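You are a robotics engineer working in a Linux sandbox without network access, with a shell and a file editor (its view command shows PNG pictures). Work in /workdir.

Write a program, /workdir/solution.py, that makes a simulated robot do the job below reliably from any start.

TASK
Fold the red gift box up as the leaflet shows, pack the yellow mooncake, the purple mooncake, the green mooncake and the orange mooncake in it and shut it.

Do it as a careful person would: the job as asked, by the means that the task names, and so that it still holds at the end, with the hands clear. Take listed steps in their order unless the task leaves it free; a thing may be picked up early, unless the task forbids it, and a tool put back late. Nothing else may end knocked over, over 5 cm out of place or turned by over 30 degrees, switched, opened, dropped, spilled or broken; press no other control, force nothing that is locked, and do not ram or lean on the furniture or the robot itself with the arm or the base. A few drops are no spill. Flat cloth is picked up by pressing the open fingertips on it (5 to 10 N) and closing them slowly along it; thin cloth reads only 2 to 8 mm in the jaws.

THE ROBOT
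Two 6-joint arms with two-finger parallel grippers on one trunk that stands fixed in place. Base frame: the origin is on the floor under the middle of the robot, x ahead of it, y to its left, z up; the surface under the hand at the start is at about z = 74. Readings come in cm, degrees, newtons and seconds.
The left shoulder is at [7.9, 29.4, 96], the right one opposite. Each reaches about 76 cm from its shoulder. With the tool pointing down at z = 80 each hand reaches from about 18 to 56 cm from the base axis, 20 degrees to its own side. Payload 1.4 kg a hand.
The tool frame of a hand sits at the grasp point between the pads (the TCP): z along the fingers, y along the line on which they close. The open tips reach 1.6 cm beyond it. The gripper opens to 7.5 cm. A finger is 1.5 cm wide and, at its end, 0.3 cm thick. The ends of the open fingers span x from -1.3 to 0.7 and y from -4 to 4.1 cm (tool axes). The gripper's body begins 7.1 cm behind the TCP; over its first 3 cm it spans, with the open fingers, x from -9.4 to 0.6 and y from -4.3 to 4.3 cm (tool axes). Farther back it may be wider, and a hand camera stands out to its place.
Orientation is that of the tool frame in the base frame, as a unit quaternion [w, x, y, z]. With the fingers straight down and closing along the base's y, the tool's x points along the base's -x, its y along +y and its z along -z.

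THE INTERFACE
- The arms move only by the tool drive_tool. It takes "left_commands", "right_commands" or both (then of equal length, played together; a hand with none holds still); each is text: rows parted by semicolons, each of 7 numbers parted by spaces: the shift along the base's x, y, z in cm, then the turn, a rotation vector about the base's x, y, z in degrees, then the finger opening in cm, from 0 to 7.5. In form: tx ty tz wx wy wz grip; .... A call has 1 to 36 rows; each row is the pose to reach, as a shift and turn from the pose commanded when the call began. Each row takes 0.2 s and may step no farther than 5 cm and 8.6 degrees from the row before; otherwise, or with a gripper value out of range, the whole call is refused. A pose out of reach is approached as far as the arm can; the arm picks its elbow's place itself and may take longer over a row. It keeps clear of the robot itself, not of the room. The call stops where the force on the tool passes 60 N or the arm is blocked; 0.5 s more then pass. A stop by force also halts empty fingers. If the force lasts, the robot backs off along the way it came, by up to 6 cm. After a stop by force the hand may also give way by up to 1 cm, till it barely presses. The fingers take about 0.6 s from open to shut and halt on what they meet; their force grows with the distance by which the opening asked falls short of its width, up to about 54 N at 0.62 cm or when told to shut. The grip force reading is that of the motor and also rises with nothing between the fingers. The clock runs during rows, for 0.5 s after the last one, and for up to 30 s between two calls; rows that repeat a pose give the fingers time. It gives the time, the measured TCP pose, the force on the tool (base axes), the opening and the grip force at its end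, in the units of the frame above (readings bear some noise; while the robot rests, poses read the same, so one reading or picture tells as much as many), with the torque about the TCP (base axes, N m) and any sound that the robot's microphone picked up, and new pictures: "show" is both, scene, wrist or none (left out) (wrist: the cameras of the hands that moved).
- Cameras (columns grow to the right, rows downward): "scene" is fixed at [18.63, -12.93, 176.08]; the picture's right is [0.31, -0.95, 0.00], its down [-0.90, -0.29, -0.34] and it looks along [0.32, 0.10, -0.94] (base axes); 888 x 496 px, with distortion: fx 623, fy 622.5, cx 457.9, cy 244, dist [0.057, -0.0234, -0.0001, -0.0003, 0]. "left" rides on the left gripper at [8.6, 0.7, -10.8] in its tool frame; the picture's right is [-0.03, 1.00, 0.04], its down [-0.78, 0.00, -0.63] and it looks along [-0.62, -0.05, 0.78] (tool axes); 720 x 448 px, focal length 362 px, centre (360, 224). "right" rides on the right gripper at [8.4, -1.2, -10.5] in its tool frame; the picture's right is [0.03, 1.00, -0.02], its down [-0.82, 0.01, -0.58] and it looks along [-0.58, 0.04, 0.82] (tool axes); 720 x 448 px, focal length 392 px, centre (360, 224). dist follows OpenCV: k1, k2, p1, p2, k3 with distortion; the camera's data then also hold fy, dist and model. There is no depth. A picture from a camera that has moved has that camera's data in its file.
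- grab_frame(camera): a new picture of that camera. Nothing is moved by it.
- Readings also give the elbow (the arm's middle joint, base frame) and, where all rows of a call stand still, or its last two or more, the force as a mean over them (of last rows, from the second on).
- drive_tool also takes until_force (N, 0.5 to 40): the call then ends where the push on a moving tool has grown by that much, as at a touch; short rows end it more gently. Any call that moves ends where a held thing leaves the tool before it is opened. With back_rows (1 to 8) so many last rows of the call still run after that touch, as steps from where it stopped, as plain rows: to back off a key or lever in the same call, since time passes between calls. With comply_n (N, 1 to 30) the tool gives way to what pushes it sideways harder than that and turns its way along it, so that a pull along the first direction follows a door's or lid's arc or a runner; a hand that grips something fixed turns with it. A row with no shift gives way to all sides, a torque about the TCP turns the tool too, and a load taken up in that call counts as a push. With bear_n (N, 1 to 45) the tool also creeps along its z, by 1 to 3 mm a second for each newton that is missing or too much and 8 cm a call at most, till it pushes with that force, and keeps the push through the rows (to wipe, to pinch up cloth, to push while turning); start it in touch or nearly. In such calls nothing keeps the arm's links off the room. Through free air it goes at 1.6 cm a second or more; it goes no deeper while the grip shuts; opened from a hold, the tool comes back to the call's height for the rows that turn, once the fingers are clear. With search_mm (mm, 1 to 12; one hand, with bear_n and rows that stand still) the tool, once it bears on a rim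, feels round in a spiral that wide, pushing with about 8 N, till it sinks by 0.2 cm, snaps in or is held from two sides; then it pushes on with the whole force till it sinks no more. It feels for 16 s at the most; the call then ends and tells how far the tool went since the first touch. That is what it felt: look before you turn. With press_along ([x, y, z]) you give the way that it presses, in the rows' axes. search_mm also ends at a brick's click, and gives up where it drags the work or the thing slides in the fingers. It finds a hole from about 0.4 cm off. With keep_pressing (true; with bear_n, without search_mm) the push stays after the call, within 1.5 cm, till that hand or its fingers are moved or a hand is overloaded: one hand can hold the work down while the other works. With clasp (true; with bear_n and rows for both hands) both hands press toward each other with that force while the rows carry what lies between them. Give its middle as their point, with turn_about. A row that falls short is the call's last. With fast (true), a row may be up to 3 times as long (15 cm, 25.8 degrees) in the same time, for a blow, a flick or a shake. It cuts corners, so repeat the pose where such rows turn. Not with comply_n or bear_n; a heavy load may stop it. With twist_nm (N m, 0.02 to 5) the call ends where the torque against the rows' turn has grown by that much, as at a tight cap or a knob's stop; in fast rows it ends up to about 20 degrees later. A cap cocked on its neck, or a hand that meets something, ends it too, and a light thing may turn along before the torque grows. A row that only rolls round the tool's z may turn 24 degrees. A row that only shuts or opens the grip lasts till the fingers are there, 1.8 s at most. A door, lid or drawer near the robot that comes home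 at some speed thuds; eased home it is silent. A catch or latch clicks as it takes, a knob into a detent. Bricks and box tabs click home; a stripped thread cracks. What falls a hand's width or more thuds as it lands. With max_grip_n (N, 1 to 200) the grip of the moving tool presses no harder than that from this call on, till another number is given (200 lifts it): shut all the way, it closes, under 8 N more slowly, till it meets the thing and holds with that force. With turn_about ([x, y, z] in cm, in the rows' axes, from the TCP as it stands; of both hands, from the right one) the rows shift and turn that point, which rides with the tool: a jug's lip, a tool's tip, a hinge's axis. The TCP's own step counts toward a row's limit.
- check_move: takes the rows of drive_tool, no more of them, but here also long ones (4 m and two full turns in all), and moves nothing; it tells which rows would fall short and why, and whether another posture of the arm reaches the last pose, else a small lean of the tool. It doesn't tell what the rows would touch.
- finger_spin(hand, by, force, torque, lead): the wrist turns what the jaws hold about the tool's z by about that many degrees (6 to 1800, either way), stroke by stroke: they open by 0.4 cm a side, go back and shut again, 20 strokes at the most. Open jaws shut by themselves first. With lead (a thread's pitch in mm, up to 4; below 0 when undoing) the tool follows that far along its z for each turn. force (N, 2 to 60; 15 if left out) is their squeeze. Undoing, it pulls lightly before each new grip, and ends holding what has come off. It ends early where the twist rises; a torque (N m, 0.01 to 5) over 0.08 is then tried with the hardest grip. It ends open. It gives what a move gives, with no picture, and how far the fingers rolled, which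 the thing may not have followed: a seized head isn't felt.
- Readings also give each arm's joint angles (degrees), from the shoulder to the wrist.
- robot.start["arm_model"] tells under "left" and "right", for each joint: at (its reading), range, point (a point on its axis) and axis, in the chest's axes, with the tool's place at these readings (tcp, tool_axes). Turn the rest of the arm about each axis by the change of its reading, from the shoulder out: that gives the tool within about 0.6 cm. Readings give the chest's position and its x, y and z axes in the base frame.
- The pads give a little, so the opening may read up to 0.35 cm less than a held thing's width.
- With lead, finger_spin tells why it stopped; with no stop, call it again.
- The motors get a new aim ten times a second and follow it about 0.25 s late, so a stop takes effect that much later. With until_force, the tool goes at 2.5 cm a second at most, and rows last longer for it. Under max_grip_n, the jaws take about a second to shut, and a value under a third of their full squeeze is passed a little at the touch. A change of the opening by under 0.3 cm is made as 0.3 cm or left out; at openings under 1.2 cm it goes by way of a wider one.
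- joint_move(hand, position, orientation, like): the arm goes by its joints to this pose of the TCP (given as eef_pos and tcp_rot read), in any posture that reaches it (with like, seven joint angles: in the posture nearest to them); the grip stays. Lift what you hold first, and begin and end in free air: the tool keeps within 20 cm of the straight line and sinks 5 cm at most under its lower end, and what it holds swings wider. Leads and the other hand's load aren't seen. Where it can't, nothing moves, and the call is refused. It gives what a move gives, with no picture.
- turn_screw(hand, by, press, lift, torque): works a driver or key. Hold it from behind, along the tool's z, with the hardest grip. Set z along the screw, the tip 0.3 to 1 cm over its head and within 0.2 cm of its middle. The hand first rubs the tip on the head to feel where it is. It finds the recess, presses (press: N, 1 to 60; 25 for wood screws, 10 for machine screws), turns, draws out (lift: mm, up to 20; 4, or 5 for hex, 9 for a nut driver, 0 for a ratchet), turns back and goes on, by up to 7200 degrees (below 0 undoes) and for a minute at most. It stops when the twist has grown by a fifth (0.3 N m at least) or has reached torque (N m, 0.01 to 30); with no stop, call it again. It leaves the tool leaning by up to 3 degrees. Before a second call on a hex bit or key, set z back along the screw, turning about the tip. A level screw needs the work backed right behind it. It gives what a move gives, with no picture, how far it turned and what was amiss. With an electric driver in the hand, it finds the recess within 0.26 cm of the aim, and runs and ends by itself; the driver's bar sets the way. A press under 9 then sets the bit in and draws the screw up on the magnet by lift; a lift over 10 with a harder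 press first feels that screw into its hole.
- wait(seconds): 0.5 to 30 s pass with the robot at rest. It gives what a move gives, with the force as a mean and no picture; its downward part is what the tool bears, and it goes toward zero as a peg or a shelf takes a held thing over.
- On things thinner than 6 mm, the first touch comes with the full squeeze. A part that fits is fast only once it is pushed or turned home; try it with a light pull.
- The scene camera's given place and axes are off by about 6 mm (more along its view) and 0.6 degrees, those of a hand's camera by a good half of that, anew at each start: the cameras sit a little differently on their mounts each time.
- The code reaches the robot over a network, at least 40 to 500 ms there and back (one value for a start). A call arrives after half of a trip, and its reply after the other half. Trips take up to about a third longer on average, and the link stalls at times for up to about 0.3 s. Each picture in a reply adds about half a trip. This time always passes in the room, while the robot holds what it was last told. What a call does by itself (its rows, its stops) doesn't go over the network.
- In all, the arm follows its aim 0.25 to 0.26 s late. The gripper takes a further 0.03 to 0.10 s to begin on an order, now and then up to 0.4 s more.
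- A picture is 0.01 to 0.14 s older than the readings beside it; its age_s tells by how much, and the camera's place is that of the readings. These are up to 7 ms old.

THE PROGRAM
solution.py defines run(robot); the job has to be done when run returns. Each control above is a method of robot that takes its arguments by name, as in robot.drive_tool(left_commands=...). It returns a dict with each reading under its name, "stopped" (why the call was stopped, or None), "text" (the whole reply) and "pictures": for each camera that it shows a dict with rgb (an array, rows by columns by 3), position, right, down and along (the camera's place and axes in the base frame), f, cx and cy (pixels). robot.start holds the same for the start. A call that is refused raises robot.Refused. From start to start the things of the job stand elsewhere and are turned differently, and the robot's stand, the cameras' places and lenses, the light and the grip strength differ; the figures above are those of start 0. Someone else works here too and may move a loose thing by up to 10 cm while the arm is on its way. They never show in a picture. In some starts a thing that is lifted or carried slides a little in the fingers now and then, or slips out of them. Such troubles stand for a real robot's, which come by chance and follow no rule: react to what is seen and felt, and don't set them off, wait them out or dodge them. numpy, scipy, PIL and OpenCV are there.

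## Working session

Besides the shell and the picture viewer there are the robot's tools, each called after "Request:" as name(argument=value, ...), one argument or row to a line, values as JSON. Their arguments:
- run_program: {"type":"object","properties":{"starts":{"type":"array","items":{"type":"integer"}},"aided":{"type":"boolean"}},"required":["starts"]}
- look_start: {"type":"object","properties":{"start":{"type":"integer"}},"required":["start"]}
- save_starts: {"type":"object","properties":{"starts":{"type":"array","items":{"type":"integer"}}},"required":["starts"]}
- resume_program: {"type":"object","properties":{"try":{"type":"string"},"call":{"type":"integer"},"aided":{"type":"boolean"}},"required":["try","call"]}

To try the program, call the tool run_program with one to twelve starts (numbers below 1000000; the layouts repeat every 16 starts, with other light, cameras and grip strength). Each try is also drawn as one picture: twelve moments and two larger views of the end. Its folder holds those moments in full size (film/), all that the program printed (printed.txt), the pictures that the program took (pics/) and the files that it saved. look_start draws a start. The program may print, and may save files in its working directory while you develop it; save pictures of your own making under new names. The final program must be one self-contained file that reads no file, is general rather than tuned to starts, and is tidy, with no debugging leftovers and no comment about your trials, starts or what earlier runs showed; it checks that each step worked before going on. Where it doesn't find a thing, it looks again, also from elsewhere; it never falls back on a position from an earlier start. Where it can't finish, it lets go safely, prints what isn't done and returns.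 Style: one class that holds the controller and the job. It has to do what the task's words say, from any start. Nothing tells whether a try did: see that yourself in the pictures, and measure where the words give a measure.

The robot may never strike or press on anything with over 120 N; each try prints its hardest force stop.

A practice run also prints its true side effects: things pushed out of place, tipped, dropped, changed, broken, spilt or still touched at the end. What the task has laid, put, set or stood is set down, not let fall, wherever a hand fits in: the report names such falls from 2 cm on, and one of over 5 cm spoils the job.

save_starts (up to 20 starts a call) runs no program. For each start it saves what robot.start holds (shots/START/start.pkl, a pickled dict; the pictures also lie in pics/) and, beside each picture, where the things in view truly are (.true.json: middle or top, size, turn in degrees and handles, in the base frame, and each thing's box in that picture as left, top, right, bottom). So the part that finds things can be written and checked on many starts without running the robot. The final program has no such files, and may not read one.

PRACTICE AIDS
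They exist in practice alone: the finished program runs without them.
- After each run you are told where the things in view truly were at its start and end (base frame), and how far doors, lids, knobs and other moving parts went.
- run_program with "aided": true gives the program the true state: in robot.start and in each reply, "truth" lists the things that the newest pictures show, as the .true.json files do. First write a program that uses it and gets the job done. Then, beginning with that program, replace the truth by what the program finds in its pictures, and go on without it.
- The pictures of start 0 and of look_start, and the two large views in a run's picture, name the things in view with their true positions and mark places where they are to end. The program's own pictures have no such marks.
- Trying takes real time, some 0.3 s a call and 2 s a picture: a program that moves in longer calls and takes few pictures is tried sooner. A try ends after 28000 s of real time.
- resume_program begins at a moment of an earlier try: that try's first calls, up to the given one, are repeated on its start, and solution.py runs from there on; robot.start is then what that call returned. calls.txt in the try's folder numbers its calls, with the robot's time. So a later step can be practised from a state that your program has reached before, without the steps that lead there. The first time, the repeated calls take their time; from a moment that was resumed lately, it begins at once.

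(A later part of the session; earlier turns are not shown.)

```bash
cd /workdir && cat src/b_see.py src/c_move.py
```

```text
View = namedtuple('View', 'camera picture motors red free')


class Unfinished(Exception):
    """A step that could not be done."""


class GiftBoxJob:
    """The controller of both arms and the job that they do."""

    def __init__(self, robot):
        self.robot = robot
        self.reading = robot.start
        self.state = np.zeros(len(FIRST_SPREAD))
        self.doubt = np.diag(FIRST_SPREAD ** 2)
        self.commanded = {hand: self.read_tcp(hand) for hand in SIDE}
        self.aim = {hand: self.motors(hand) for hand in SIDE}
        self.grip = dict.fromkeys(SIDE, 7.5)
        self.push = {hand: np.zeros(3) for hand in SIDE}
        self.drag = {hand: np.zeros(6) for hand in SIDE}
        self.trim = {hand: np.zeros(6) for hand in SIDE}
        self.adrift = set()
        self.idle = set(SIDE)
        self.red_level = {}
        self.first_place = None
        self.cakes = {}
        self.clicks = 0
        self.locked = set()

    # ------------------------------------------------------------------------ readings

    def take(self, reading):
        self.reading = reading
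        self.clicks += (reading.get('heard') or '').count('click')

    def read_tcp(self, hand):
        w, x, y, z = self.reading[hand + '_tcp_rot']
        return np.array(self.reading[hand + '_eef_pos']), Rotation.from_quat([x, y, z, w]).as_matrix()

    def motors(self, hand):
        q, k = self.reading[hand + '_joint angles'], SIDE[hand]
        return np.array([-k * q[0], q[1], q[3] - 90, q[4] - 90, k * (q[5] - 90), k * q[6]])

    def width(self, hand):
        return self.reading[hand + '_width']

    def angle(self, panel):
        return self.state[CREASE[panel]]

    def body(self, hand, motors=None, grip=None):
        """The arm as spheres, the fingers first."""
        motors = self.motors(hand) if motors is None else motors
        finger = FINGER + (0, (self.width(hand) if grip is None else grip) / 2, 0, 0)
        gripper = np.vstack([finger, finger * (1, -1, 1, 1), PALM * (1, SIDE[hand], 1, 1)])
        parts = zip((gripper, WRIST, LOWER_LINK, UPPER_LINK), true_links(self.state, hand, motors)[::-1])
        return np.vstack([np.c_[part[:, :3] @ axes.T + at, part[:, 3]] for part, (at, axes) in parts])

    # ------------------------------------------------------------------------ seeing

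    def camera_pose(self, state, view):
        picture = view.picture
        at = np.array(picture['position'], float)
        axes = np.array([picture['right'], picture['down'], picture['along']], float).T
        if view.camera in SIDE:
            read, read_axes = links(view.camera, view.motors)[3]
            tip, tip_axes = true_links(state, view.camera, view.motors)[3]
            fix = tip_axes @ read_axes.T
            at, axes = tip + fix @ (at - read), fix @ axes
        error = state[MOUNT[view.camera]] + state[JITTER[view.camera]]
        return at + axes @ error[:3], axes @ turn(error[3:])

    def view(self, camera, picture=None):
        """A picture with its map of red card (+1, else -1) and of where no arm is in the way."""
        picture = picture or self.robot.grab_frame(camera=camera)['pictures'][camera]
        red = redness(picture['rgb'])
        if camera not in self.red_level and (red > .33).mean() > (.005 if camera == 'scene' else .04):
            self.red_level[camera] = np.median(red[red > .33])
        red = np.clip((red - self.red_level.get(camera, .43) + .1) / .06, -1, 1).astype(np.float32)
        view = View(camera, picture, self.motors(camera) if camera in SIDE else None, red, np.ones_like(red))
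        pose = self.camera_pose(self.state, view)
        spheres = np.vstack([self.body(hand) for hand in SIDE if hand != camera] + [self.cake_spheres()])
        depths = (spheres[:, :3] - pose[0]) @ pose[1][:, 2]
        for pixel, depth, radius in zip(project(picture, pose, spheres[:, :3]), depths, spheres[:, 3]):
            if depth > radius + 1:
                cv2.circle(view.free, pixel.astype(int).tolist(), int(picture['f'] * (radius + .8) / depth), 0, -1)
        if camera in SIDE:
            tip, axes = true_links(self.state, camera, view.motors)[3]
            finger = np.array([[.8, -.2, .3], [.8, .6, .3], [-1, -.2, .3], [-9, -.2, -5.6], [.8, -.2, -9],
                               [.8, 2.9, -6], [.8, 2.9, -9], [-9, 2.9, -6]]) + Y * self.width(camera) / 2
            palm = np.array([[x, y, z] for x in (-9, .8) for y in (-4.8, 4.8) for z in (-6.7, -14)])
            for part in (finger, finger * (1, -1, 1), palm):
                hull = cv2.convexHull(project(picture, pose, part @ axes.T + tip).astype(np.int32))
                cv2.fillConvexPoly(view.free, hull, 0)
        return view

    def cake_spheres(self):
        spots = [(*(cake[:3] + turn(Z * cake[3]) @ (x, y, -1.2)), 1.3) for cake in self.cakes.values()
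                 for x in (-1.9, 0, 1.9) for y in (-1.9, 0, 1.9)]
        return np.array(spots).reshape(-1, 4)

    def outline(self, view, pose, frames):
        """Rim points at which the camera should see red card end: panel, place, pixel, outward normal."""
        turns, shifts = frames
        eye = np.einsum('pji,pj->pi', turns, pose[0] - shifts)
        panel = RIM[:, 0].astype(int)
        facing = np.sign(eye[panel, 2:] - CARD / 2)
        points = np.einsum('pij,pj->pi', turns[panel], np.c_[RIM[:, 1:3], (1 + facing) * CARD / 2]) + shifts[panel]
        outward = np.einsum('pij,pj->pi', turns[panel, :, :2], RIM[:, 3:5])
        through = -facing * turns[panel, :, 2]
        pixel, along, within, behind = project(view.picture, pose, np.array(
            [points, points + .1 * np.cross(outward, through), points - outward, points + CARD * through]))
        normal = (along - pixel)[:, ::-1] * (1, -1)
        normal /= np.linalg.norm(normal, axis=1, keepdims=True) + 1e-9
        face = ((pixel - within) * normal).sum(1)
        normal *= np.sign(face)[:, None]
        cut_shows = (RIM[:, 5] > 0) & (((behind - pixel) * normal).sum(1) > 2.2)
        depth = (points - pose[0]) @ pose[1][:, 2]
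        keep = np.flatnonzero((np.abs(face) > 2) & (depth > 3) & (sample(view.free, pixel[None])[0] > .99))
        rays = points[keep] - pose[0]
        beside = rays + (normal[keep] @ pose[1][:, :2].T) * (.25 + depth[keep, None] * 2 / view.picture['f'])

        def first_hit(rays):
            local = rays @ turns
            reach = (CARD / 2 - eye[:, 2:]) / (local[..., 2] + 1e-9)
            spots = eye[:, None, :2] + local[..., :2] * reach[..., None]
            hit = (BOUNDS[..., :2] @ spots.transpose(0, 2, 1) < BOUNDS[..., 2:] + .05).all(1) & (reach > 0)
            hit &= np.arange(len(NAMES))[:, None] != panel[keep]
            return np.where(hit, reach, np.inf).min(0)

        keep = keep[(first_hit(rays) > 1) & (cut_shows[keep] | np.isinf(first_hit(beside)))]
        return panel[keep], points[keep], pixel[keep], normal[keep]

    @staticmethod
    def find_edges(view, pixel, normal, reach):
        """How far along each normal the nearest end of red card lies, and whether there is one."""
        steps = np.arange(-reach - 3, reach + 4)
        lines = pixel[:, None] + normal[:, None] * steps[:, None]
        red = sample(view.red, lines)
        ends = ((red[:, 3:-3] > 0) & (red[:, 4:-2] <= 0) & (red[:, 1:-5] + red[:, 2:-4] > 1)
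                & (sample(view.free, lines)[:, 5:-1] > .99))
        best = np.where(ends, np.abs(steps[3:-3]), 999).argmin(1)
        rows = np.arange(len(best))
        inner, outer = red[rows, best + 3], red[rows, best + 4]
        return steps[best + 3] + inner / np.maximum(inner - outer, 1e-3), ends[rows, best]

    def camera_slopes(self, view):
        """Shift and turn of the camera per unit of each estimated quantity."""
        at, axes = self.camera_pose(self.state, view)
        slopes = np.zeros((6, len(self.state)))
        for i in np.r_[MOUNT[view.camera], JITTER[view.camera], ARM.get(view.camera, slice(0))]:
            moved = self.state.copy()
            moved[i] += .1
            new_at, new_axes = self.camera_pose(moved, view)
            spin = np.linalg.solve(axes.T, new_axes.T).T
            slopes[:, i] = np.r_[new_at - at, (spin - spin.T)[[2, 0, 1], [1, 2, 0]] / 2] * 10
        return slopes

    def fit(self, views, slopes, state, reaches):
        """Moves the estimate until the box's outline lies on the edges in the views."""
        prior = np.linalg.inv(self.doubt)
        before = np.where(np.diag(self.doubt) > LOOSE ** 2, state, self.state)
        state, known = state.copy(), prior
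        for reach in reaches:
            turns, shifts = frames = panel_frames(state)
            hinges = np.array([turns[i] @ PANELS[name].axis for i, name in enumerate(NAMES)])[1:]
            pivots = np.array([turns[i] @ PANELS[name].pivot + shifts[i] for i, name in enumerate(NAMES)])[1:]
            rows, misses = [np.zeros((0, len(state)))], [np.zeros(0)]
            for view, slope in zip(views, slopes):
                at, axes = pose = self.camera_pose(state, view)
                panel, points, pixel, normal = self.outline(view, pose, frames)
                if not len(panel):
                    continue
                miss, found = self.find_edges(view, pixel, normal, reach)
                seen = (points - at) @ axes
                pull = (np.c_[normal, -(normal * seen[:, :2]).sum(1) / seen[:, 2]] @ axes.T
                        * view.picture['f'] / seen[:, 2:])
                row = -np.c_[pull, np.cross(points - at, pull)] @ slope
                row[:, :3] = pull
                row[:, 3] = np.radians(np.cross(points - state[:3], pull)[:, 2])
                row[:, 4:20] = HANGS_ON[panel] * np.radians(np.cross(points, pull) @ hinges.T
                                                           + pull @ np.cross(pivots, hinges).T)
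                rows.append(row[found])
                misses.append(miss[found])
            rows, misses, step = np.vstack(rows), np.concatenate(misses), np.zeros(len(state))
            for scale in (reach, reach / 2, reach / 3, reach / 3):
                weighted = rows.T / (1 + ((misses - rows @ step) / scale) ** 2) ** 2 / (reach / 2.5) ** 2
                known = prior + weighted @ rows
                step = np.linalg.solve(known, weighted @ misses + prior @ (before - state))
            state += step
        return state, known

    def agreement(self, views, state):
        """How well the views bear the estimate out: a score, and the share of the outline that is found."""
        turns, shifts = frames = panel_frames(state)
        score = found = expected = 0
        for view in views:
            pose = self.camera_pose(state, view)
            _, _, pixel, normal = self.outline(view, pose, frames)
            if len(pixel):
                miss, there = self.find_edges(view, pixel, normal, 6)
                found += (there * np.exp(-(miss / 3) ** 2)).sum()
                expected += len(pixel)
            drawn = np.zeros(view.red[::4, ::4].shape, np.uint8)
            for panel, spin, shift in zip(PANELS.values(), turns, shifts):
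                corners = project(view.picture, pose, panel.outline @ spin[:, :2].T + spin[:, 2] * CARD / 2 + shift)
                cv2.fillConvexPoly(drawn, (corners * 4).astype(np.int32), 1, shift=4)
            wrong = (drawn > 0) != (view.red[::4, ::4] > 0)
            cell = 4 * np.linalg.norm(pose[0] - state[:3]) / view.picture['f']
            score -= (wrong * view.free[::4, ::4]).sum() * cell ** 2
        return score + 1.5 * found - .5 * expected, found / max(expected, 30)

    def observe(self, *cameras, views=()):
        """Looks through the cameras and updates the estimate; tells the share of the outline that fits."""
        views = list(views) + [self.view(camera) for camera in cameras]
        for view in views:
            self.forget(JITTER[view.camera], 0, JITTER_SPREAD)
            if view.camera in SIDE:
                self.doubt[ARM[view.camera], ARM[view.camera]] += np.eye(15) * .03 ** 2
        slopes = [self.camera_slopes(view) for view in views]
        spread = np.sqrt(np.diag(self.doubt))

        def rate(state):
            score, share = self.agreement(views, state)
            return score - np.minimum(((state - self.state)[:20] / spread[:20]) ** 2 * 3, 25).sum(), share

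        def settle(state):
            state = self.fit(views, slopes, state, (40, 28, 18, 12, 8))[0]
            for i in 4 + np.flatnonzero(spread[4:20] > LOOSE):
                trials = np.tile(state, (40, 1))
                trials[1:, i] = np.linspace(-60 * ('ear' in NAMES[i - 3]), 130, 39)
                state = max(trials, key=rate)
            state, known = self.fit(views, slopes, state, (12, 8, 5, 4, 4))
            return (*rate(state), state, known)

        best = settle(self.state)
        for stray in np.vstack([np.eye(4)[[0, 1, 3]] * size for size in (1.5, -1.5, 3.5, -3.5)]):
            if best[1] > .72:
                break
            guess = self.state.copy()
            guess[:4] += stray * np.maximum(spread[:4], (1, 1, 0, 4))
            best = max(best, settle(guess), key=lambda result: result[0])
        if best[1] > .4:
            self.state, self.doubt = best[2], np.linalg.inv(best[3])
        return best[1]

    def forget(self, part, value, spread):
        part = np.r_[part]
        self.state[part] = value
        self.doubt[part, :] = self.doubt[:, part] = 0
        self.doubt[part, part] = np.square(spread)

    def expect(self, angles=None, slide=.5, spread=12):
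        """After a touch the box may have slid, and these creases should stand near these angles."""
        stirred = [4 * (abs(self.angle(name)) > 8 and name not in self.locked) for name in CREASE]
        self.doubt[:20, :20] += np.diag([slide, slide, 0, 4 * slide, *stirred]) ** 2
        for name, angle in (angles or {}).items():
            self.forget(CREASE[name], angle, spread)

    def find_blank(self, views):
        """A first guess of where the flat blank lies, from the views laid out on the table top."""
        ground = np.stack(np.meshgrid(np.arange(-30., 120), np.arange(-90., 90), 74.3, indexing='ij'), -1)[:, :, 0]
        plan = 0
        for view in views:
            pose = self.camera_pose(self.state, view)
            ahead = (ground - pose[0]) @ pose[1][:, 2] > 3
            plan = plan + sample((view.red + .4) * view.free, project(view.picture, pose, ground)) * ahead
        matches = []
        for heading in range(-180, 180, 3):
            shape = np.zeros((75, 75), np.float32)
            for panel in PANELS.values():
                corners = panel.outline @ turn(Z * heading)[:2, :2].T + 37
                cv2.fillConvexPoly(shape, (corners[:, ::-1] * 16).astype(np.int32), 1, shift=4)
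            shape = 1.5 * shape - .5 * cv2.dilate(shape, np.ones((7, 7)))
            _, score, _, (column, row) = cv2.minMaxLoc(cv2.matchTemplate(plan, shape, cv2.TM_CCORR))
            matches.append((score, *ground[row + 37, column + 37] - CARD * Z, heading))
        self.forget(slice(4), max(matches)[1:], FIRST_SPREAD[:4])

    def find_fingertips(self, views):
        """Corrects the mount of a hand's camera by where it sees the open fingertips."""
        hand, picture = views[-1].camera, views[-1].picture
        bright = cv2.GaussianBlur(np.max([v.picture['rgb'][..., 0] for v in views], 0).astype(np.float32), (0, 0), .8)
        corners = np.array([[.45, k * (self.width(hand) / 2 + .19), -.05] for k in (1, -1)])

        def expected(state):
            tip, axes = true_links(state, hand, views[-1].motors)[3]
            return project(picture, self.camera_pose(state, views[-1]), corners @ axes.T + tip).ravel()

        self.forget(JITTER[hand], 0, JITTER_SPREAD)
        seen = []
        for left, top in expected(self.state).reshape(2, 2).astype(int) - 50:
            window = bright[top:top + 115, left:left + 100]
            dark, ground = np.percentile(window[-15:], 12), np.percentile(window[:25], 30)
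            _, labels = cv2.connectedComponents((window < (dark + ground) / 2).astype(np.uint8))
            rows, columns = np.nonzero(labels == 1 + np.bincount(labels[-1], minlength=2)[1:].argmax())
            if ground < 1.6 * dark or not len(rows) or rows[0] == 0 or (rows < rows[0] + 3).sum() > 30:
                return False
            seen += [left + columns[rows < rows[0] + 3].mean(), top + rows[0] - .5]
        slope = np.zeros((4, len(self.state)))
        for i in np.r_[MOUNT[hand]]:
            slope[:, i] = (expected(self.state + .1 * np.eye(len(self.state))[i]) - expected(self.state)) * 10
        miss = seen - expected(self.state)
        weight = np.linalg.inv(slope @ self.doubt @ slope.T + np.eye(4) * 1.5)
        if miss @ weight @ miss > 25:
            return False
        gain = self.doubt @ slope.T @ weight
        self.state = self.state + gain @ miss
        self.doubt = self.doubt - gain @ slope @ self.doubt
        return True

    # ------------------------------------------------------------------------ moving

    def frame(self, hand, place=None):
        """Origin and axes in which a hand's waypoints are given; the right hand's are mirrored."""
        place = self.state if place is None else place
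        return np.array(place[:3]), turn(Z * place[3]) * (1, SIDE[hand], 1)

    def tip(self, hand, motors=None, place=None):
        """Where the fingertips are, in the terms of the hand's waypoints."""
        origin, frame = self.frame(hand, place)
        at, axes = true_links(self.state, hand, self.motors(hand) if motors is None else motors)[3]
        return frame.T @ (at - origin), frame.T @ axes * (1, SIDE[hand], 1)

    def solve(self, hand, way, place=None):
        """The motor angles that truly bring the fingertips to a waypoint."""
        origin, frame = self.frame(hand, place)
        error, foot = self.state[ARM[hand]], shoulder(hand)
        base = turn(error[3:6])
        at = foot + base.T @ (origin + frame @ way.at - foot - error[:3])
        axes = base.T @ (frame @ way.axes * (1, SIDE[hand], 1)) @ turn(-error[12:])
        return solve_arm(hand, at, axes, error[6:12])

    def clearance(self, hand, motors, grip, obstacles, bare=0):
        """The arm's gaps to the cakes and the other arm, the box, the table, the trunk and the leaflet.

        The last `bare` cm of the fingers may touch the box and the table."""
        card, spheres = obstacles
        body = self.body(hand, motors, grip)
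        at, radius = body[:, :3], body[:, 3]
        counts = np.r_[np.tile(-FINGER[:, 2] > bare, 2), np.ones(len(body) - 2 * len(FINGER), bool)]
        behind = (at - self.first_place[:3]) @ turn(Z * self.first_place[3])
        gaps = [(cdist(at, spheres[:, :3]) - spheres[:, 3]).min(1) - radius,
                (card.query(at, distance_upper_bound=12)[0] - radius - CARD)[counts],
                (at[:, 2] - radius - self.state[2])[counts]]
        for points, (low, high) in ((at, TRUNK), (behind, LEAFLET)):
            outside = np.maximum(low - points, points - high)
            gaps.append(np.linalg.norm(np.maximum(outside, 0), axis=1) + np.minimum(outside.max(1), 0) - radius)
        return np.array([gap.min() for gap in gaps])

    def obstacles(self, hand, state=None):
        turns, shifts = panel_frames(self.state if state is None else state)
        card = np.einsum('pij,pj->pi', turns[FACES[0], :, :2], FACES[1]) + shifts[FACES[0]]
        return cKDTree(card), np.vstack([self.body(OTHER[hand]), self.cake_spheres()])

    def room(self, hand, way, obstacles, bare=0, place=None):
        """How freely a hand takes a pose: its least gap, less what it misses the pose by."""
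        motors = self.solve(hand, way, place)
        at, axes = self.tip(hand, motors, place)
        miss = 3 * np.linalg.norm(at - way.at) + np.linalg.norm(turn_of(axes @ way.axes.T)) / 5
        return min(self.clearance(hand, motors, way.grip, obstacles, bare).min(), 2) - miss

    def roomiest(self, hand, ways, bare=0, place=None):
        """The first of the poses that leave the most room."""
        obstacles = self.obstacles(hand)
        return max(ways, key=lambda way: round(self.room(hand, way, obstacles, bare, place), 1))

    def command(self, hand, motors, push):
        """The pose to ask for: beyond the wanted one by what the soft joints stick, sag and bend."""
        slope = jacobian(hand, motors)
        friction = np.array([.3, .3 + .024 * np.linalg.norm(slope[:2, 0]), .9, 1.05, .85, 1])
        bent = np.degrees(slope[:3].T @ (push + .6 * Z) / 100 / STIFFNESS)
        aim = motors + friction * self.drag[hand] + bent + self.trim[hand]
        tip, axes = links(hand, np.clip(aim, LOWEST - 2, HIGHEST + 2))[3]
        return tip - TCP_TO_TIP * axes[:, 2], axes

    def drive(self, hand, poses, **options):
        """One call through as many of the poses as it takes; tells how many are done and why it ended early."""
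        origin, axes = self.commanded[hand]
        path, (at, spin) = [], self.commanded[hand]
        for i, (goal, goal_spin, grip) in enumerate(poses[:36]):
            shift, swing = goal - at, turn_of(goal_spin @ spin.T)
            count = 1 + int(max(np.linalg.norm(shift) / 4.8, np.linalg.norm(swing) / 8.4))
            path += [(at + shift * t, turn(swing * t) @ spin, grip, int(i + t)) for t in np.arange(1, count + 1) / count]
            at, spin = goal, goal_spin
        path = path[:36]
        text = ';'.join(' '.join(f'{number:.3f}' for number in (*(at - origin), *turn_of(spin @ axes.T), grip))
                        for at, spin, grip, _ in path)
        self.take(self.robot.drive_tool(**{hand + '_commands': text}, **options))
        why = self.reading['stopped'] or ''.join(self.reading[key] for key in self.reading if 'out of reach' in key)
        if not why:
            self.commanded[hand] = path[-1][:2]
            return path[-1][3], ''
        self.commanded[hand] = self.read_tcp(hand)
        self.adrift.add(hand)
        row = re.search(r'row (\d+)', why)
        return path[min(int(row[1]), len(path)) - 1][3] if row else 0, why

    def play(self, hand, rows, **options):
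        """Drives a hand through rows of motor angles, opening and push (base axes)."""
        poses = []
        for motors, grip, push in rows:
            self.drag[hand] = np.clip(self.drag[hand] + (motors - self.aim[hand]) / .4, -1, 1)
            self.aim[hand], self.grip[hand], self.push[hand] = motors, grip, push
            poses.append((*self.command(hand, motors, push), grip))
        stops = 0
        while poses:
            done, why = self.drive(hand, poses, **options)
            poses, stops = poses[done:], stops + bool(why)
            if stops > 3 or (self.reading['stopped'] and 'left the tool' not in why):
                self.aim[hand], self.push[hand] = self.motors(hand), np.zeros(3)
                raise Unfinished(f'the {hand} hand was stopped: {why}')

    def settle(self, hand):
        """Takes up, in free air, what the joints have stayed off their aim."""
        for _ in range(4):
            miss = self.aim[hand] - self.motors(hand)
            if np.linalg.norm(jacobian(hand, self.aim[hand])[:3] @ np.radians(miss)) < .12:
                break
            drag = np.where(np.abs(miss) > .12, np.sign(miss), self.drag[hand])
            self.trim[hand] += np.clip(miss, -1, 1) * np.where(drag * self.drag[hand] > .6, .6, -.4)
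            self.drag[hand] = np.where(drag * self.drag[hand] > .6, self.drag[hand], .8 * drag)
            self.play(hand, [(self.aim[hand], self.grip[hand], self.push[hand])])

    def regain(self, hand):
        """After a stop the robot's commanded pose is unknown; a move by the joints sets it anew."""
        at, axes = self.command(hand, self.aim[hand], np.zeros(3))
        x, y, z, w = Rotation.from_matrix(axes).as_quat()
        self.reading = self.robot.joint_move(hand=hand, position=at.tolist(), orientation=[w, x, y, z],
                                             like=self.reading[hand + '_joint angles'])
        self.commanded[hand] = at, axes
        self.adrift.discard(hand)

    def rows(self, hand, ways, speed=1.5, place=None):
        """Rows along straight lines through the waypoints, at `speed` cm a row."""
        frame = self.frame(hand, place)[1]
        last = Way(*self.tip(hand, self.aim[hand], place), self.grip[hand], frame.T @ self.push[hand])
        rows = []
        for way in ways:
            way = Way(*(old if new is None else np.asarray(new, float) for old, new in zip(last, way)))
            shift, spin, gain = way.at - last.at, turn_of(way.axes @ last.axes.T), way.push - last.push
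            count = 1 + int(max(np.linalg.norm(shift) / speed, np.linalg.norm(spin) / 6,
                                np.linalg.norm(gain) / 3, abs(way.grip - last.grip) / 2 / speed))
            for t in np.arange(1, count + 1) / count:
                motors = self.solve(hand, Way(last.at + shift * t, turn(spin * t) @ last.axes), place)
                rows.append((motors, last.grip + (way.grip - last.grip) * t, frame @ (last.push + gain * t)))
            last = way
        return rows

    def move(self, hand, *ways, speed=1.5, place=None, **options):
        self.play(hand, self.rows(hand, ways, speed, place), **options)

    def follow(self, hand, ways):
        """Pushes card along the waypoints, step by step, and harder by as much as the fingertips lag."""
        extra = 0
        for way in ways:
            along = way.push / (np.linalg.norm(way.push) + 1e-9)
            self.move(hand, way._replace(push=way.push + extra * along), speed=.7)
            slope = jacobian(hand, self.aim[hand])[:3].T @ self.frame(hand)[1] @ along
            lag = (self.tip(hand, self.aim[hand])[0] - self.tip(hand)[0]) @ along
            extra = np.clip(extra + .8 * lag / max(.3, (slope ** 2 / STIFFNESS).sum() / 100), -2, 5)

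    @staticmethod
    def sweep(hand, stops):
        """Evenly spaced motor angles through the stops."""
        path = []
        for a, b in zip(stops, stops[1:]):
            rate = jacobian(hand, (a + b) / 2) @ np.radians(b - a)
            count = 1 + int(max(np.linalg.norm(rate[:3]) / 2.5, np.degrees(np.linalg.norm(rate[3:])) / 7,
                                np.abs(b - a).max() / 8))
            path += list(np.linspace(a, b, count + 1)[1:])
        return path

    def route(self, hand, goal, grip):
        """Motor angles through free air to the goal, and the least gaps once the hand is under way."""
        obstacles = self.obstacles(hand)
        ends, grips = (self.aim[hand], goal), (self.grip[hand], grip)
        poses = [links(hand, end)[3] for end in ends]
        wanted = [min(2, self.clearance(hand, *end, obstacles).min()) for end in zip(ends, grips)]
        chance = np.random.default_rng(0)
        best = None
        for attempt in range(60):
            lift = Z * (2 + attempt % 5 * 4) + chance.normal(size=(2, 3)) * min(attempt // 5 * 2, 7)
            vias = [solve_arm(hand, at + by, axes) for (at, axes), by in zip(poses, lift)] if attempt else []
            path = self.sweep(hand, [ends[0], *vias, ends[1]])
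            path = [(motors, grips[2 * i + 2 > len(path)]) for i, motors in enumerate(path)]
            gaps = np.array([self.clearance(hand, *row, obstacles) for row in path])
            steps = np.arange(len(path))
            short = np.minimum(2, np.minimum(wanted[0] + .3 * steps, wanted[1] + .3 * steps[::-1])) - gaps.min(1)
            cost = (np.maximum(short, 0) ** 2).sum() + .02 * len(path)
            if best is None or cost < best[0]:
                best = cost, path, gaps[len(path) // 3:].min(0)
            if short.max() < .3:
                break
        return best[1:]

    def travel(self, hand, way, place=None):
        """Brings the hand to a waypoint, round whatever stands between; an idle other hand makes way."""
        grip, goal = self.grip[hand] if way.grip is None else way.grip, self.solve(hand, way, place)
        self.idle.discard(hand)
        path, gaps = self.route(hand, goal, grip)
        if gaps[0] < 1.7 and OTHER[hand] in self.idle:
            self.park(OTHER[hand])
            path, gaps = self.route(hand, goal, grip)
        if gaps[[0, 2, 3]].min() < -1:
            raise Unfinished(f'the {hand} hand has no free way')
        self.trim[hand] = np.zeros(6)
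        self.play(hand, [(*row, np.zeros(3)) for row in path])
        if hand in self.adrift:
            self.regain(hand)
```

```bash
cd /workdir && cat src/d_job.py
```

```text
    # ------------------------------------------------------------------------ handling

    def park(self, hand):
        self.travel(hand, Way((33, 34, 97), tool(0, 15), 7.5), WORLD)

    @staticmethod
    def gazing(axes, target, distance=30):
        """The waypoint from which the hand's camera has the target in clear view beside the open fingers."""
        return Way(target - axes @ (distance * np.array([-.42, 0, .9]) + (8.4, .8, -12.3)), axes, 7.5)

    def survey(self):
        """Finds the blank and learns, by looking at it from several sides, where the hands truly are."""
        views = [self.view(camera, picture) for camera, picture in self.robot.start['pictures'].items()]
        self.find_blank(views)
        self.observe(views=views)
        self.first_place = self.state[:4].copy()
        self.park('right')
        for hand in SIDE:
            views = []
            for yaw, ahead, inward, distance in ((-10, 20, 25, 30), (-65, 25, 0, 30), (-30, 25, -15, 34), (15, 10, 25, 34)):
                self.travel(hand, self.gazing(tool(yaw - SIDE[hand] * self.state[3], ahead, inward), (5, 3, 0), distance))
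                views.append(self.view(hand))
                self.observe(views=views[-1:])
            self.find_fingertips(views)
            self.park(hand)
        self.observe('scene')
        self.first_place = self.state[:4].copy()

    def hold_down(self, hand, at, axes, grip=6, force=22):
        """Pins the card to the table with both fingertips."""
        spot = np.array([*at, CARD])
        self.travel(hand, Way(spot + 4 * Z, axes, grip))
        self.move(hand, Way(spot + Z), Way(spot), Way(), Way(push=-force * Z), speed=1)

    def hold_floor(self, hand):
        """Pins the box by its floor, on the hand's own side."""
        way = self.roomiest(hand, [Way(np.array([x, 5.5, CARD]), tool(yaw, ahead, inward), 4) for ahead in (28, 35, 20)
                                   for yaw in (-45, -20, -70, -90) for inward in (0, -12) for x in (0, -1.5, 1.5)], 3.5)
        self.hold_down(hand, way.at[:2], way.axes, way.grip, 28)

    def slide_box(self, hand, goal):
        """Slides the box over the table to a place (x, y, heading) under both fingertips."""
        start, goal = self.state[:4].copy(), np.insert(goal, 2, self.state[2])
        way = Way(np.array([FLOOR_X - 1.2, 0, CARD]), tool(0, 20), 7.5)
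        self.hold_down(hand, way.at[:2], way.axes, way.grip, 7)
        span = goal[:3] + turn(Z * goal[3]) @ way.at - start[:3] - turn(Z * start[3]) @ way.at
        push = 6 * span / np.linalg.norm(span) - 7 * Z
        places = np.linspace(start, goal, 3 + int(np.linalg.norm(span) / .8 + abs(goal[3] - start[3]) / 3))
        self.play(hand, [(self.solve(hand, way, place), way.grip, push) for place in places])
        at = self.tip(hand, place=goal)[0] - way.at
        self.state[:4] = goal + np.r_[(self.frame(hand, goal)[1] @ at)[:2], 0, 0]
        self.aim[hand] = self.motors(hand)
        self.let_up(hand)
        self.expect(slide=2)
        self.observe(hand, 'scene')

    def let_up(self, hand, height=4):
        self.move(hand, Way(push=0 * Z), Way(self.tip(hand)[0] + height * Z))
        self.idle.add(hand)

    def lever(self, hand, panel, spot, length, axes, bias=0):
        """Bends a flat flap up: one finger pins the card at the crease, the other's pad lifts the edge."""
        span = min(7.5, length + 1.6)
        edge = np.array([spot[0], spot[1] + length, 0])

        def tilted(angle, about, reach, **more):
            return Way(about + turn(X * (angle + bias)) @ Y * reach, turn(X * (angle + bias)) @ axes, **more)

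        self.park(OTHER[hand])
        beside = tilted(-4.5, edge + .9 * Y, -span / 2, grip=span)
        self.travel(hand, beside._replace(at=beside.at + 4 * Z))
        self.move(hand, Way(beside.at + Z), speed=1)
        self.settle(hand)
        self.move(hand, Way(beside.at - .15 * Z), Way(), Way(push=-2 * Z), Way(beside.at + (0, -1.2, -.15), push=-2 * (Y + Z)), speed=.4)
        edge[1] = self.tip(hand)[0][1] + span / 2
        self.move(hand, tilted(-4, edge, -span / 2, push=-5 * Z), Way(push=-26 * Z))
        for step in range(1, 5):
            span -= .31
            rows = self.rows(hand, [tilted(step - 4.4, edge, -span / 2)] * 3)
            self.play(hand, rows + [(rows[-1][0], span, rows[-1][2])] * 3, max_grip_n=10)
        span = self.width(hand)
        rows = self.rows(hand, [tilted(angle, edge - span * Y + CARD * Z, span / 2) for angle in np.r_[0:4:.5, 5:48:9j]])
        self.play(hand, [(motors, self.grip[hand], push) for motors, _, push in rows])
        self.dwell(3)
        self.play(hand, [(self.aim[hand], span, -2 * Z)] * 2)
        self.move(hand, Way(self.tip(hand)[0] + Z, grip=7.5, push=0 * Z), Way(self.tip(hand)[0] + 5 * Z))
        self.expect({panel: 18})
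        self.inspect(hand, panel)

    def inspect(self, hand, *panels):
        """Looks at these panels, from further sides too while their creases stay in doubt."""
        spin, shift = self.posed(hand, panels[0], {})
        target = spin[:, :2] @ (PANELS[panels[0]].outline.mean(0) * (1, SIDE[hand])) + shift
        obstacles = self.obstacles(hand)
        ways = [self.gazing(tool(yaw, ahead, inward), target, 31) for ahead in (15, 0, 30, 45)
                for yaw, inward in ((-60, 0), (-20, 20), (-95, 0))]
        for way in sorted(ways, key=lambda way: -min(0, round(self.room(hand, way, obstacles) - 1)))[:3]:
            self.travel(hand, way)
            if self.observe(hand, 'scene') > .6 and all(self.doubt[CREASE[name], CREASE[name]] < 16 for name in panels):
                break
        self.idle.add(hand)

    def squeeze(self, hand, force, opening=0):
        self.play(hand, [(self.aim[hand], opening, self.push[hand])] * 5, max_grip_n=force)

    def dwell(self, seconds=5):
        """Gives a bent crease the time to set."""
        self.take(self.robot.wait(seconds=seconds))

    def posed(self, hand, panel, angles):
        """The turn and the shift of a panel at these crease angles, in the terms of the hand's waypoints."""
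        state = np.r_[WORLD, self.state[4:20]]
        for name, value in angles.items():
            state[CREASE[name]] = value
        mirror = np.array([1, SIDE[hand], 1])
        spin, shift = (part[NAMES.index(panel)] for part in panel_frames(state))
        return mirror[:, None] * spin * mirror, shift * mirror

    def hooked(self, hand, panel, edge, angles, axes, force=0, gap=0, grip=2.5):
        """The waypoint at which the pad of the hindmost finger bears a panel's edge, and later its tip the face."""
        spin, shift = self.posed(hand, panel, angles)
        out = np.cross(Z, PANELS[panel].axis) * (1, SIDE[hand], 1)
        spoke, face = spin @ out, spin[:, 2]
        on_pad = spoke @ out > -axes[:, 2] @ out
        forward = -np.sign(axes[:, 1] @ out) * axes[:, 1]
        pad = np.cross(forward, np.cross(out, Z)) if on_pad else spoke
        depth = np.interp(spoke @ out, (.25, .7), (1.2, 2))
        at = spin @ (*edge, 0) + shift - depth * pad - (gap + .1) * face + forward * grip / 2
        return Way(at, axes, grip, (force * face - 2 * (spoke[2] < .6) * spoke) * (gap <= 0))

    def against(self, hand, panel, spot, angle, axes, depth=0, gap=0, others=()):
        """The waypoint at which the shut fingers hold a panel at an angle from its outside.

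        They touch it near `spot` of the flat blank, `depth` above their tips."""
        state = np.r_[WORLD, self.state[4:20]]
        for name, value in {**dict(others), panel: angle}.items():
            state[CREASE[name]] = value
        index, (_, pivot, hinge, outline) = NAMES.index(panel), PANELS[panel]
        mirror = np.array([1, SIDE[hand], 1])
        spin, shift = (part[index] for part in panel_frames(state))
        spin, spot = mirror[:, None] * spin, np.array([*spot, 0]) * mirror
        edges = FINGER_EDGES @ axes.T @ spin
        level = edges[FINGER_EDGES[:, 2] == -depth]
        weights = np.exp(5 * level[:, 2])
        tip = spot - weights @ level / weights.sum()
        edges += tip
        over = (BOUNDS[index, :, :2] @ edges[:, :2].T < BOUNDS[index, :, 2:]).all(0)
        tip[2] -= edges[over, 2].max(initial=0) + gap
        strain = max(0, angle - max(self.angle(panel), set_after(angle))) * (gap <= 0)
        force = SPRING * np.ptp(outline @ hinge[:2]) * strain / np.cross(hinge, spot - pivot)[2]
        return Way(spin @ tip + shift * mirror, axes, 0, force * spin[:, 2])

    @staticmethod
    def spread(way, grip):
        """The waypoint with the jaws open and the inner finger where the shut ones were."""
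        return way._replace(at=way.at + way.axes[:, 1] * grip / 2, grip=grip)

    @staticmethod
    def on_wing(lid, wing, out, grip, wall=None):
        """The waypoint with the jaws astride a wing, for these slopes of the lid, the wing and the back wall."""
        wall = lid if wall is None else wall
        rise, face = turn(-Y * lid)[:, ::2].T
        spoke, across = cos(wing) * Y + sin(wing) * face, sin(wing) * Y - cos(wing) * face
        along = -cos(12) * spoke + sin(12) * rise
        at = ((FLOOR_X, LID_Y, CARD / 2) + turn(-Y * wall) @ X * WALL + 6.5 * rise + out * spoke
              - across * (grip - CARD) / 2)
        return Way(at, np.array([np.cross(across, along), across, along]).T, grip, face * wall / 30)

    def lift_back_wall(self, hand):
        """Lifts the lid, and the back wall with it, by one of its wings."""
        helper, wing = OTHER[hand], hand + ' lid wing'
        self.lever(hand, wing, (20, LID_Y), WING, tool(0, 28))
        under = self.on_wing(0, 37, 0, 4.5)
        self.travel(hand, under._replace(at=under.at + 7.5 * Y + 3 * Z))
        self.hold_down(helper, (1, 2), tool(-45, 28))
        self.move(hand, Way(under.at + 7 * Y + .4 * Z), Way(under.at + 4.5 * Y + .4 * Z),
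                  self.on_wing(0, 37, 3.5, 4.5), self.on_wing(0, 40, 1.8, 3), self.on_wing(0, 42, 1.8, CARD), speed=.7)
        self.squeeze(hand, 25)
        for part in np.linspace(0, 1, 13)[1:].reshape(3, 4):
            self.move(hand, *(self.on_wing(78 * t, 42, 1.8, 0, 95 * t) for t in part), speed=1)
        self.dwell()
        self.move(hand, Way(grip=3, push=0 * Z), self.on_wing(50, 35, 2.5, 3)._replace(push=0 * Z), Way(self.on_wing(50, 30, 8, 3).at))
        self.expect({wing: 20, 'back wall': 42, 'lid': 0})
        self.observe(hand, helper, 'scene')
        self.let_up(helper)

    def push_back_wall(self, hand, angle=112):
        """Reaches in behind the half-raised back wall and folds it beyond upright."""
        helper, start = OTHER[hand], self.angle('back wall')

        def behind(angle, gap=0):
            way = self.against(hand, 'back wall', (11.6, 7), angle, tool(0, 0, 60), gap=gap)
            return self.spread(way, 3 * (angle < 85 and not gap))

        entry = np.array([14, 8, 2.1]) if start < 45 else behind(start, 1.5).at
        self.hold_down(helper, (-3.5, 3), tool(-10, 36), 6)
        self.travel(hand, Way(entry + (0, 10, 3), behind(0).axes, 3))
        self.move(hand, Way(entry + 8 * Y), Way(entry))
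        self.move(hand, *map(behind, np.linspace(max(50, start), angle, 12)), speed=.7)
        self.dwell(8)
        self.move(hand, *(behind(a, .3) for a in np.linspace(angle, set_after(angle) - 10, 8)))
        self.move(hand, Way(self.tip(hand)[0] + (1, 11, 2)))
        self.expect({'back wall': set_after(angle), 'lid': 0})
        self.inspect(hand, 'back wall')
        self.let_up(helper)

    def push_front_wall(self, hand):
        """Takes the edge of the front wall on a finger's pad and folds the wall over."""
        helper, axes, pressing = OTHER[hand], tool(-90, 22, -30), tool(-90, 27, -5)

        def behind(angle, gap=0):
            force = min(angle / 17, 4.3)
            return self.hooked(hand, 'front wall', (-FLOOR_X - WALL, 3.5), {'front wall': angle}, axes, force, gap, 6 - min(angle, 60) / 60)

        def on_lid(drop):
            spin, shift = self.posed(helper, 'lid', {'back wall': self.angle('back wall') - drop})
            return Way(spin @ (15.5, 5, CARD + .2) + shift, tool(-70, 27, -12), 0)

        under = self.spread(Way(np.array([-FLOOR_X - WALL, 3.5, .8]), axes), 6)
        self.travel(hand, Way(under.at + (-1.2, 0, 3), axes, 6))
        self.move(hand, Way(under.at - 1.2 * X), speed=.7)
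        self.settle(hand)
        self.travel(helper, on_lid(-15))
        self.move(helper, on_lid(0), on_lid(13), speed=.5)
        self.move(hand, Way(under.at + 2.2 * X), speed=.7)
        self.move(helper, on_lid(0), on_lid(-20), speed=.5)
        self.hold_down(helper, (3.8, 7), pressing, 3.5, 30)
        self.expect({'front wall': 20}, spread=5)
        self.observe(hand, helper, 'scene')
        self.follow(hand, map(behind, np.linspace(max(20, self.angle('front wall')), 137, 16)))
        self.move(hand, behind(150)._replace(push=(12, 0, -33)))
        self.dwell(8)
        self.move(hand, *(behind(angle, .5) for angle in range(140, 70, -15)))
        self.move(hand, Way((-FLOOR_X - 2, 3.5, WALL - 1.5), tool(-90, 22), 7), Way((-FLOOR_X - 4.2, 3.5, WALL - 1.5)), speed=.7)
        self.move(hand, Way(self.tip(hand)[0] + (1, 0, 4)))
        self.expect({'front wall': 85, 'left front ear': -40, 'right front ear': -40})
        self.observe(hand, helper, 'scene')
        self.let_up(helper)

    def fold_ear(self, hand, wall, angle=150):
        """Turns an ear of a standing wall in, and so far beyond that it stays along the floor's edge."""
        ear, end, start = f'{hand} {wall} ear', END[wall], -48 * (wall == 'front')

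        def behind(angle, gap=0):
            axes = tool(np.clip((angle - 35) / 2, 0, 50), 0, 55) if end > 0 else tool(-85, 48, np.interp(angle, (50, 140), (-22, 15)))
            spot = 9.4 if end > 0 else -np.interp(angle, (0, 70), (8.1, 9.6))
            return self.against(hand, ear, (spot, EAR_Y + 4.2), angle, axes, 0, gap)

        first = behind(start, 1.2)
        self.travel(hand, first._replace(at=first.at + (0, 5, 3)))
        self.move(hand, Way(first.at + (end, 5, 0)), first)
        self.follow(hand, map(behind, np.arange(angle, start + 10, -14)[::-1]))
        self.dwell()
        self.move(hand, *(behind(a, .3) for a in np.linspace(angle - 10, 60, 6)))
        self.move(hand, Way(self.tip(hand)[0] + (0, 2, 4)))
        self.expect({ear: set_after(angle)})
        self.inspect(hand, ear)

    def astride_ear(self, hand, wall, fold=90, grip=0):
        ear = hand + ' back ear'
        spin, shift = self.posed(hand, ear, {'back wall': wall, ear: fold})
        return Way(spin @ (8.7, EAR_Y + 3.9, CARD / 2) + shift, tool(0, wall - 40), grip)

    def hold_ear(self, hand):
        """Pinches the back wall's folded ear, the handle by which the wall is righted and the box held."""
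        way = self.astride_ear(hand, self.angle('back wall'), self.angle(hand + ' back ear'), 3)
        self.travel(hand, way._replace(at=way.at - 5.5 * way.axes[:, 2]))
        self.move(hand, way, speed=1)
        self.settle(hand)
        self.squeeze(hand, 50)
        self.lower_ear(hand, 72)
        self.inspect(OTHER[hand], OTHER[hand] + ' outer wall')

    def lower_ear(self, hand, wall):
        """Turns the back wall to an angle by the ear that the hand holds."""
        (at, axes), hinge, start = self.tip(hand), PANELS['back wall'].pivot, self.angle('back wall')
        for angle in np.linspace(start, wall, 3)[1:]:
            spin = turn(Y * (start - angle))
            self.move(hand, Way(hinge + spin @ (at - hinge), spin @ axes, 0, (30 - angle) / 7 * Z), speed=.5)
        self.expect({'back wall': wall, hand + ' back ear': 90}, 1, 5)

    def true_wall(self, hand, wall):
        """Pushes a wall that has sunk back until its ears stand on the floor."""
        panel, end = wall + ' wall', END[wall]

        def behind(angle, gap=0):
            way = self.against(hand, panel, (end * 11.4, 6), angle, tool(0, 0, 60) if end > 0 else tool(-90, 22, -25), gap=gap)
            return way._replace(push=-1.2 * end * X * (gap == 0))

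        first = behind(self.angle(panel), 1.2)
        clear = first._replace(at=first.at + ((0, 10, 3) if end > 0 else 4 * Z))
        self.travel(hand, clear)
        self.move(hand, first)
        self.follow(hand, map(behind, (86, 91, 95)))
        self.move(hand, first, clear)
        self.expect({panel: 90}, spread=5)

    def raise_side(self, hand):
        """Stands a side wall up by the edge of its inner half."""
        chain = [f'{hand} {name}' for name in SIDE_WALL]
        start = [self.angle(name) for name in chain]

        def lifted(angle, gap=0):
            angles = dict(zip(chain, np.maximum(start, (angle, angle / 6, 20 * (angle > 5)))))
            return self.hooked(hand, chain[2], (-1, FLOOR_Y + FLAP), angles, tool(0, 22, 32), angle / 90, gap, 4)

        first = lifted(0)
        first.at[2] = max(first.at[2], 1.3)
        self.travel(hand, Way(first.at + (0, 2.2, 3), first.axes, first.grip))
        self.move(hand, Way(first.at + 2.2 * Y), speed=.7)
        self.settle(hand)
        self.move(hand, first, Way(), Way(), *map(lifted, range(10, 91, 10)), speed=.7)
        self.dwell()
        self.move(hand, *(lifted(angle, .6) for angle in range(80, 39, -10)))
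        self.move(hand, Way(self.tip(hand)[0] + (0, 2, 4)))
        self.expect(dict(zip(chain, (55, 5, 12))))
        self.observe(hand, OTHER[hand], 'scene')

    def roll_side(self, hand):
        """Rolls a side wall's inner half over the ears with one finger while the other holds the outer half."""
        chain = [f'{hand} {name}' for name in SIDE_WALL]
        start = [self.angle(name) for name in chain]

        def rolled(outer, bend, lean, gap=0):
            top = max(bend / 3, bend - 90)
            spin, shift = self.posed(hand, chain[2], dict(zip(chain, (outer, top, bend - top))))
            at = spin @ (np.interp(bend, (30, 110), (.5, 2.8)), FLOOR_Y + FLAP - 1.5, -.2 - gap) + shift
            return self.spread(Way(at, tool(0, 45, lean), push=-3 * Z * (bend > 100)), (10.1 - at[1]) / cos(lean) if bend > 95 else 6)

        first = rolled(start[0], start[1] + start[2], 40, 1.5)
        self.travel(hand, first._replace(at=first.at + (0, 2, 2)))
        self.move(hand, first)
        self.settle(hand)
        self.move(hand, rolled(55, 15, 40), rolled(60, 20, 40), rolled(70, 25, 40), rolled(82, 28, 40), rolled(86, 50, 40), speed=.7)
        for bend, lean in ((70, 36), (90, 30), (110, 24), (135, 18), (155, 10), (170, 0)):
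            self.move(hand, rolled(88, bend, lean), speed=.5, max_grip_n=10)
            if bend == 110 and self.grip[OTHER[hand]] == 0:
                self.lower_ear(OTHER[hand], 91)
        self.squeeze(hand, 10)
        self.squeeze(hand, 40)

    def seat_tabs(self, hand):
        """Presses the rolled wall down with the palm while the jaws line its tabs up with the slots."""
        def pressing(force):
            axes = tool(0, 48 + .45 * force)
            return Way((-3.6, 9.3, WALL + CARD) - axes @ HEEL, axes, push=-force * Z)

        self.clicks = 0
        for force in (18, 20, 22, 23, 24, 24, 24):
            self.squeeze(hand, 7)
            self.move(hand, pressing(force), speed=.5)
            self.squeeze(hand, 45)
            self.squeeze(hand, 4)
            self.dwell(3)
            if self.clicks > 1:
                break
        self.dwell(3)
        self.move(hand, pressing(0), Way(grip=3.5), Way(), Way())
        self.dwell(2)
        self.squeeze(hand, 2)
        self.dwell(2)
        return self.width(hand) < 1.3

    def let_go(self, hand, grip, away):
        self.move(hand, Way(push=0 * Z), Way(grip=grip), Way(), Way(self.tip(hand)[0] + away))
        self.idle.add(hand)

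    def hold_wall(self, hand):
        """Pins the finished tray by its side wall, in front of the wing."""
        way = Way(np.array([-3, EAR_Y, 3.9]), tool(0, 33), 3)
        self.travel(hand, way._replace(at=way.at + (-1, 0, 5)))
        self.move(hand, way, speed=1)
        self.settle(hand)
        self.squeeze(hand, 50)
        self.move(hand, Way(push=-20 * Z))

    def twist(self, hand, flap):
        """Pinches a flap of the upright lid and turns it over."""
        spot, ahead = ((RIDGE + 2.2, 6.2), 72) if flap == 'tuck flap' else ((FLOOR_X + WALL + 4.8, LID_Y + 2.8), 66)

        def pinching(angle, grip=0, away=0):
            spin, shift = self.posed(hand, flap, {flap: angle})
            return Way(spin @ (np.array([*spot, CARD / 2]) + away * Y) + shift, spin @ turn(Y * 90) @ tool(-90, ahead), grip)

        start = self.angle(flap)
        self.travel(hand, pinching(start, 4, 6))
        self.move(hand, pinching(start, 4), speed=1)
        self.settle(hand)
        self.squeeze(hand, 50)
        self.move(hand, *map(pinching, np.linspace(start, 116, 9)), speed=.7)
        self.dwell()
        self.move(hand, *map(pinching, (100, 85, 70)), Way(grip=3), Way(), pinching(68, 3, 6))
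        self.expect({flap: 68})

    def fold_wing(self, hand):
        """Turns a wing round onto the lid and presses it flat there, so that it springs back only to upright."""
        wing = hand + ' lid wing'
        if self.angle(wing) < 60:
            self.twist(hand, wing)
        spin, shift = self.posed(hand, 'lid', {})
        crease = spin @ (FLOOR_X + WALL + 4.8, LID_Y, 0) + shift

        def sweeping(before, beside, grip, push=(0, 0)):
            return self.spread(Way(crease + (-before, beside, 0), tool(-90, 71), push=-np.array([*push, 0])), grip)

        self.travel(hand, sweeping(3.7, 6, 5.2))
        self.move(hand, sweeping(3.7, 3, 5.2))
        self.follow(hand, [sweeping(3.7, 1, 5.2, (.8, 2.5)), sweeping(3.7, 0, 5.2, (.2, 3)),
                           sweeping(3.5, -1.3, 4.6, (0, 3)), sweeping(2.7, -2.4, 3, (0, 3))])
        self.move(hand, sweeping(1.2, -3.1, 1.3, (0, 1.5)), speed=.6, max_grip_n=15)
        self.squeeze(hand, 50)
        self.dwell(10)
        self.move(hand, sweeping(3, -2.5, 4), sweeping(3.7, 0, 5), sweeping(3.7, 6, 5))
        self.expect({wing: 100})
        self.inspect(hand, wing)

    def shut_lid(self, hand):
        """One hand rides the ridge of lid and tuck down while the other steers the tuck in behind the front wall."""
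        helper, tuck = OTHER[hand], self.angle('tuck flap')

        def riding(lid, force=0, gap=0):
            spin, shift = self.posed(hand, 'lid', {'lid': lid})
            slope = lid + self.angle('back wall') - 90
            fore, aft = np.tan(np.radians(np.minimum([slope + tuck - 90, 90 - slope], 80)))
            behind = np.clip(4.5 * fore / (fore + aft), .8, 2.4)
            drop = min((4.5 - behind) * fore, behind * aft)
            return Way(spin @ (RIDGE, 4.5, 0) + shift + (behind - 2.25, 0, gap + .3 - drop),
                       tool(-90, np.interp(lid, (0, 50, 90), (55, 38, 30))), 4.5, force * spin[:, 2])

        def steering(x, force=0):
            return Way(np.array([x, 4, WALL + .9]), tool(-90, 36, -19), 0, force * X)

        start = self.angle('lid')
        self.travel(hand, riding(start, 0, 3))
        self.move(hand, riding(start, 0, 1))
        self.move(hand, *(riding(lid, 1) for lid in np.linspace(start, 53, 8)), speed=.6)
        self.travel(helper, steering(-13))
        self.expect({'lid': 53}, spread=5)
        self.observe(hand, helper, 'scene')
        self.move(hand, riding(53, 3))
        self.follow(helper, (steering(x, force) for x, force in ((-10, .5), (-8.5, 3.5), (-7.5, 4), (-6.5, 4), (-5.6, 4), (-5.5, 4))))
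        self.follow(hand, (riding(lid, 3.5) for lid in (58, 64, 70, 76)))
        self.move(helper, steering(-11))
        self.follow(hand, (riding(lid, 3.5) for lid in (82, 88)))
        self.move(hand, riding(92, 20))
        self.dwell(10)
        self.let_up(hand)
        self.idle.add(helper)
        self.expect({'lid': 89, 'tuck flap': 91})
        self.inspect(hand, 'lid')
```

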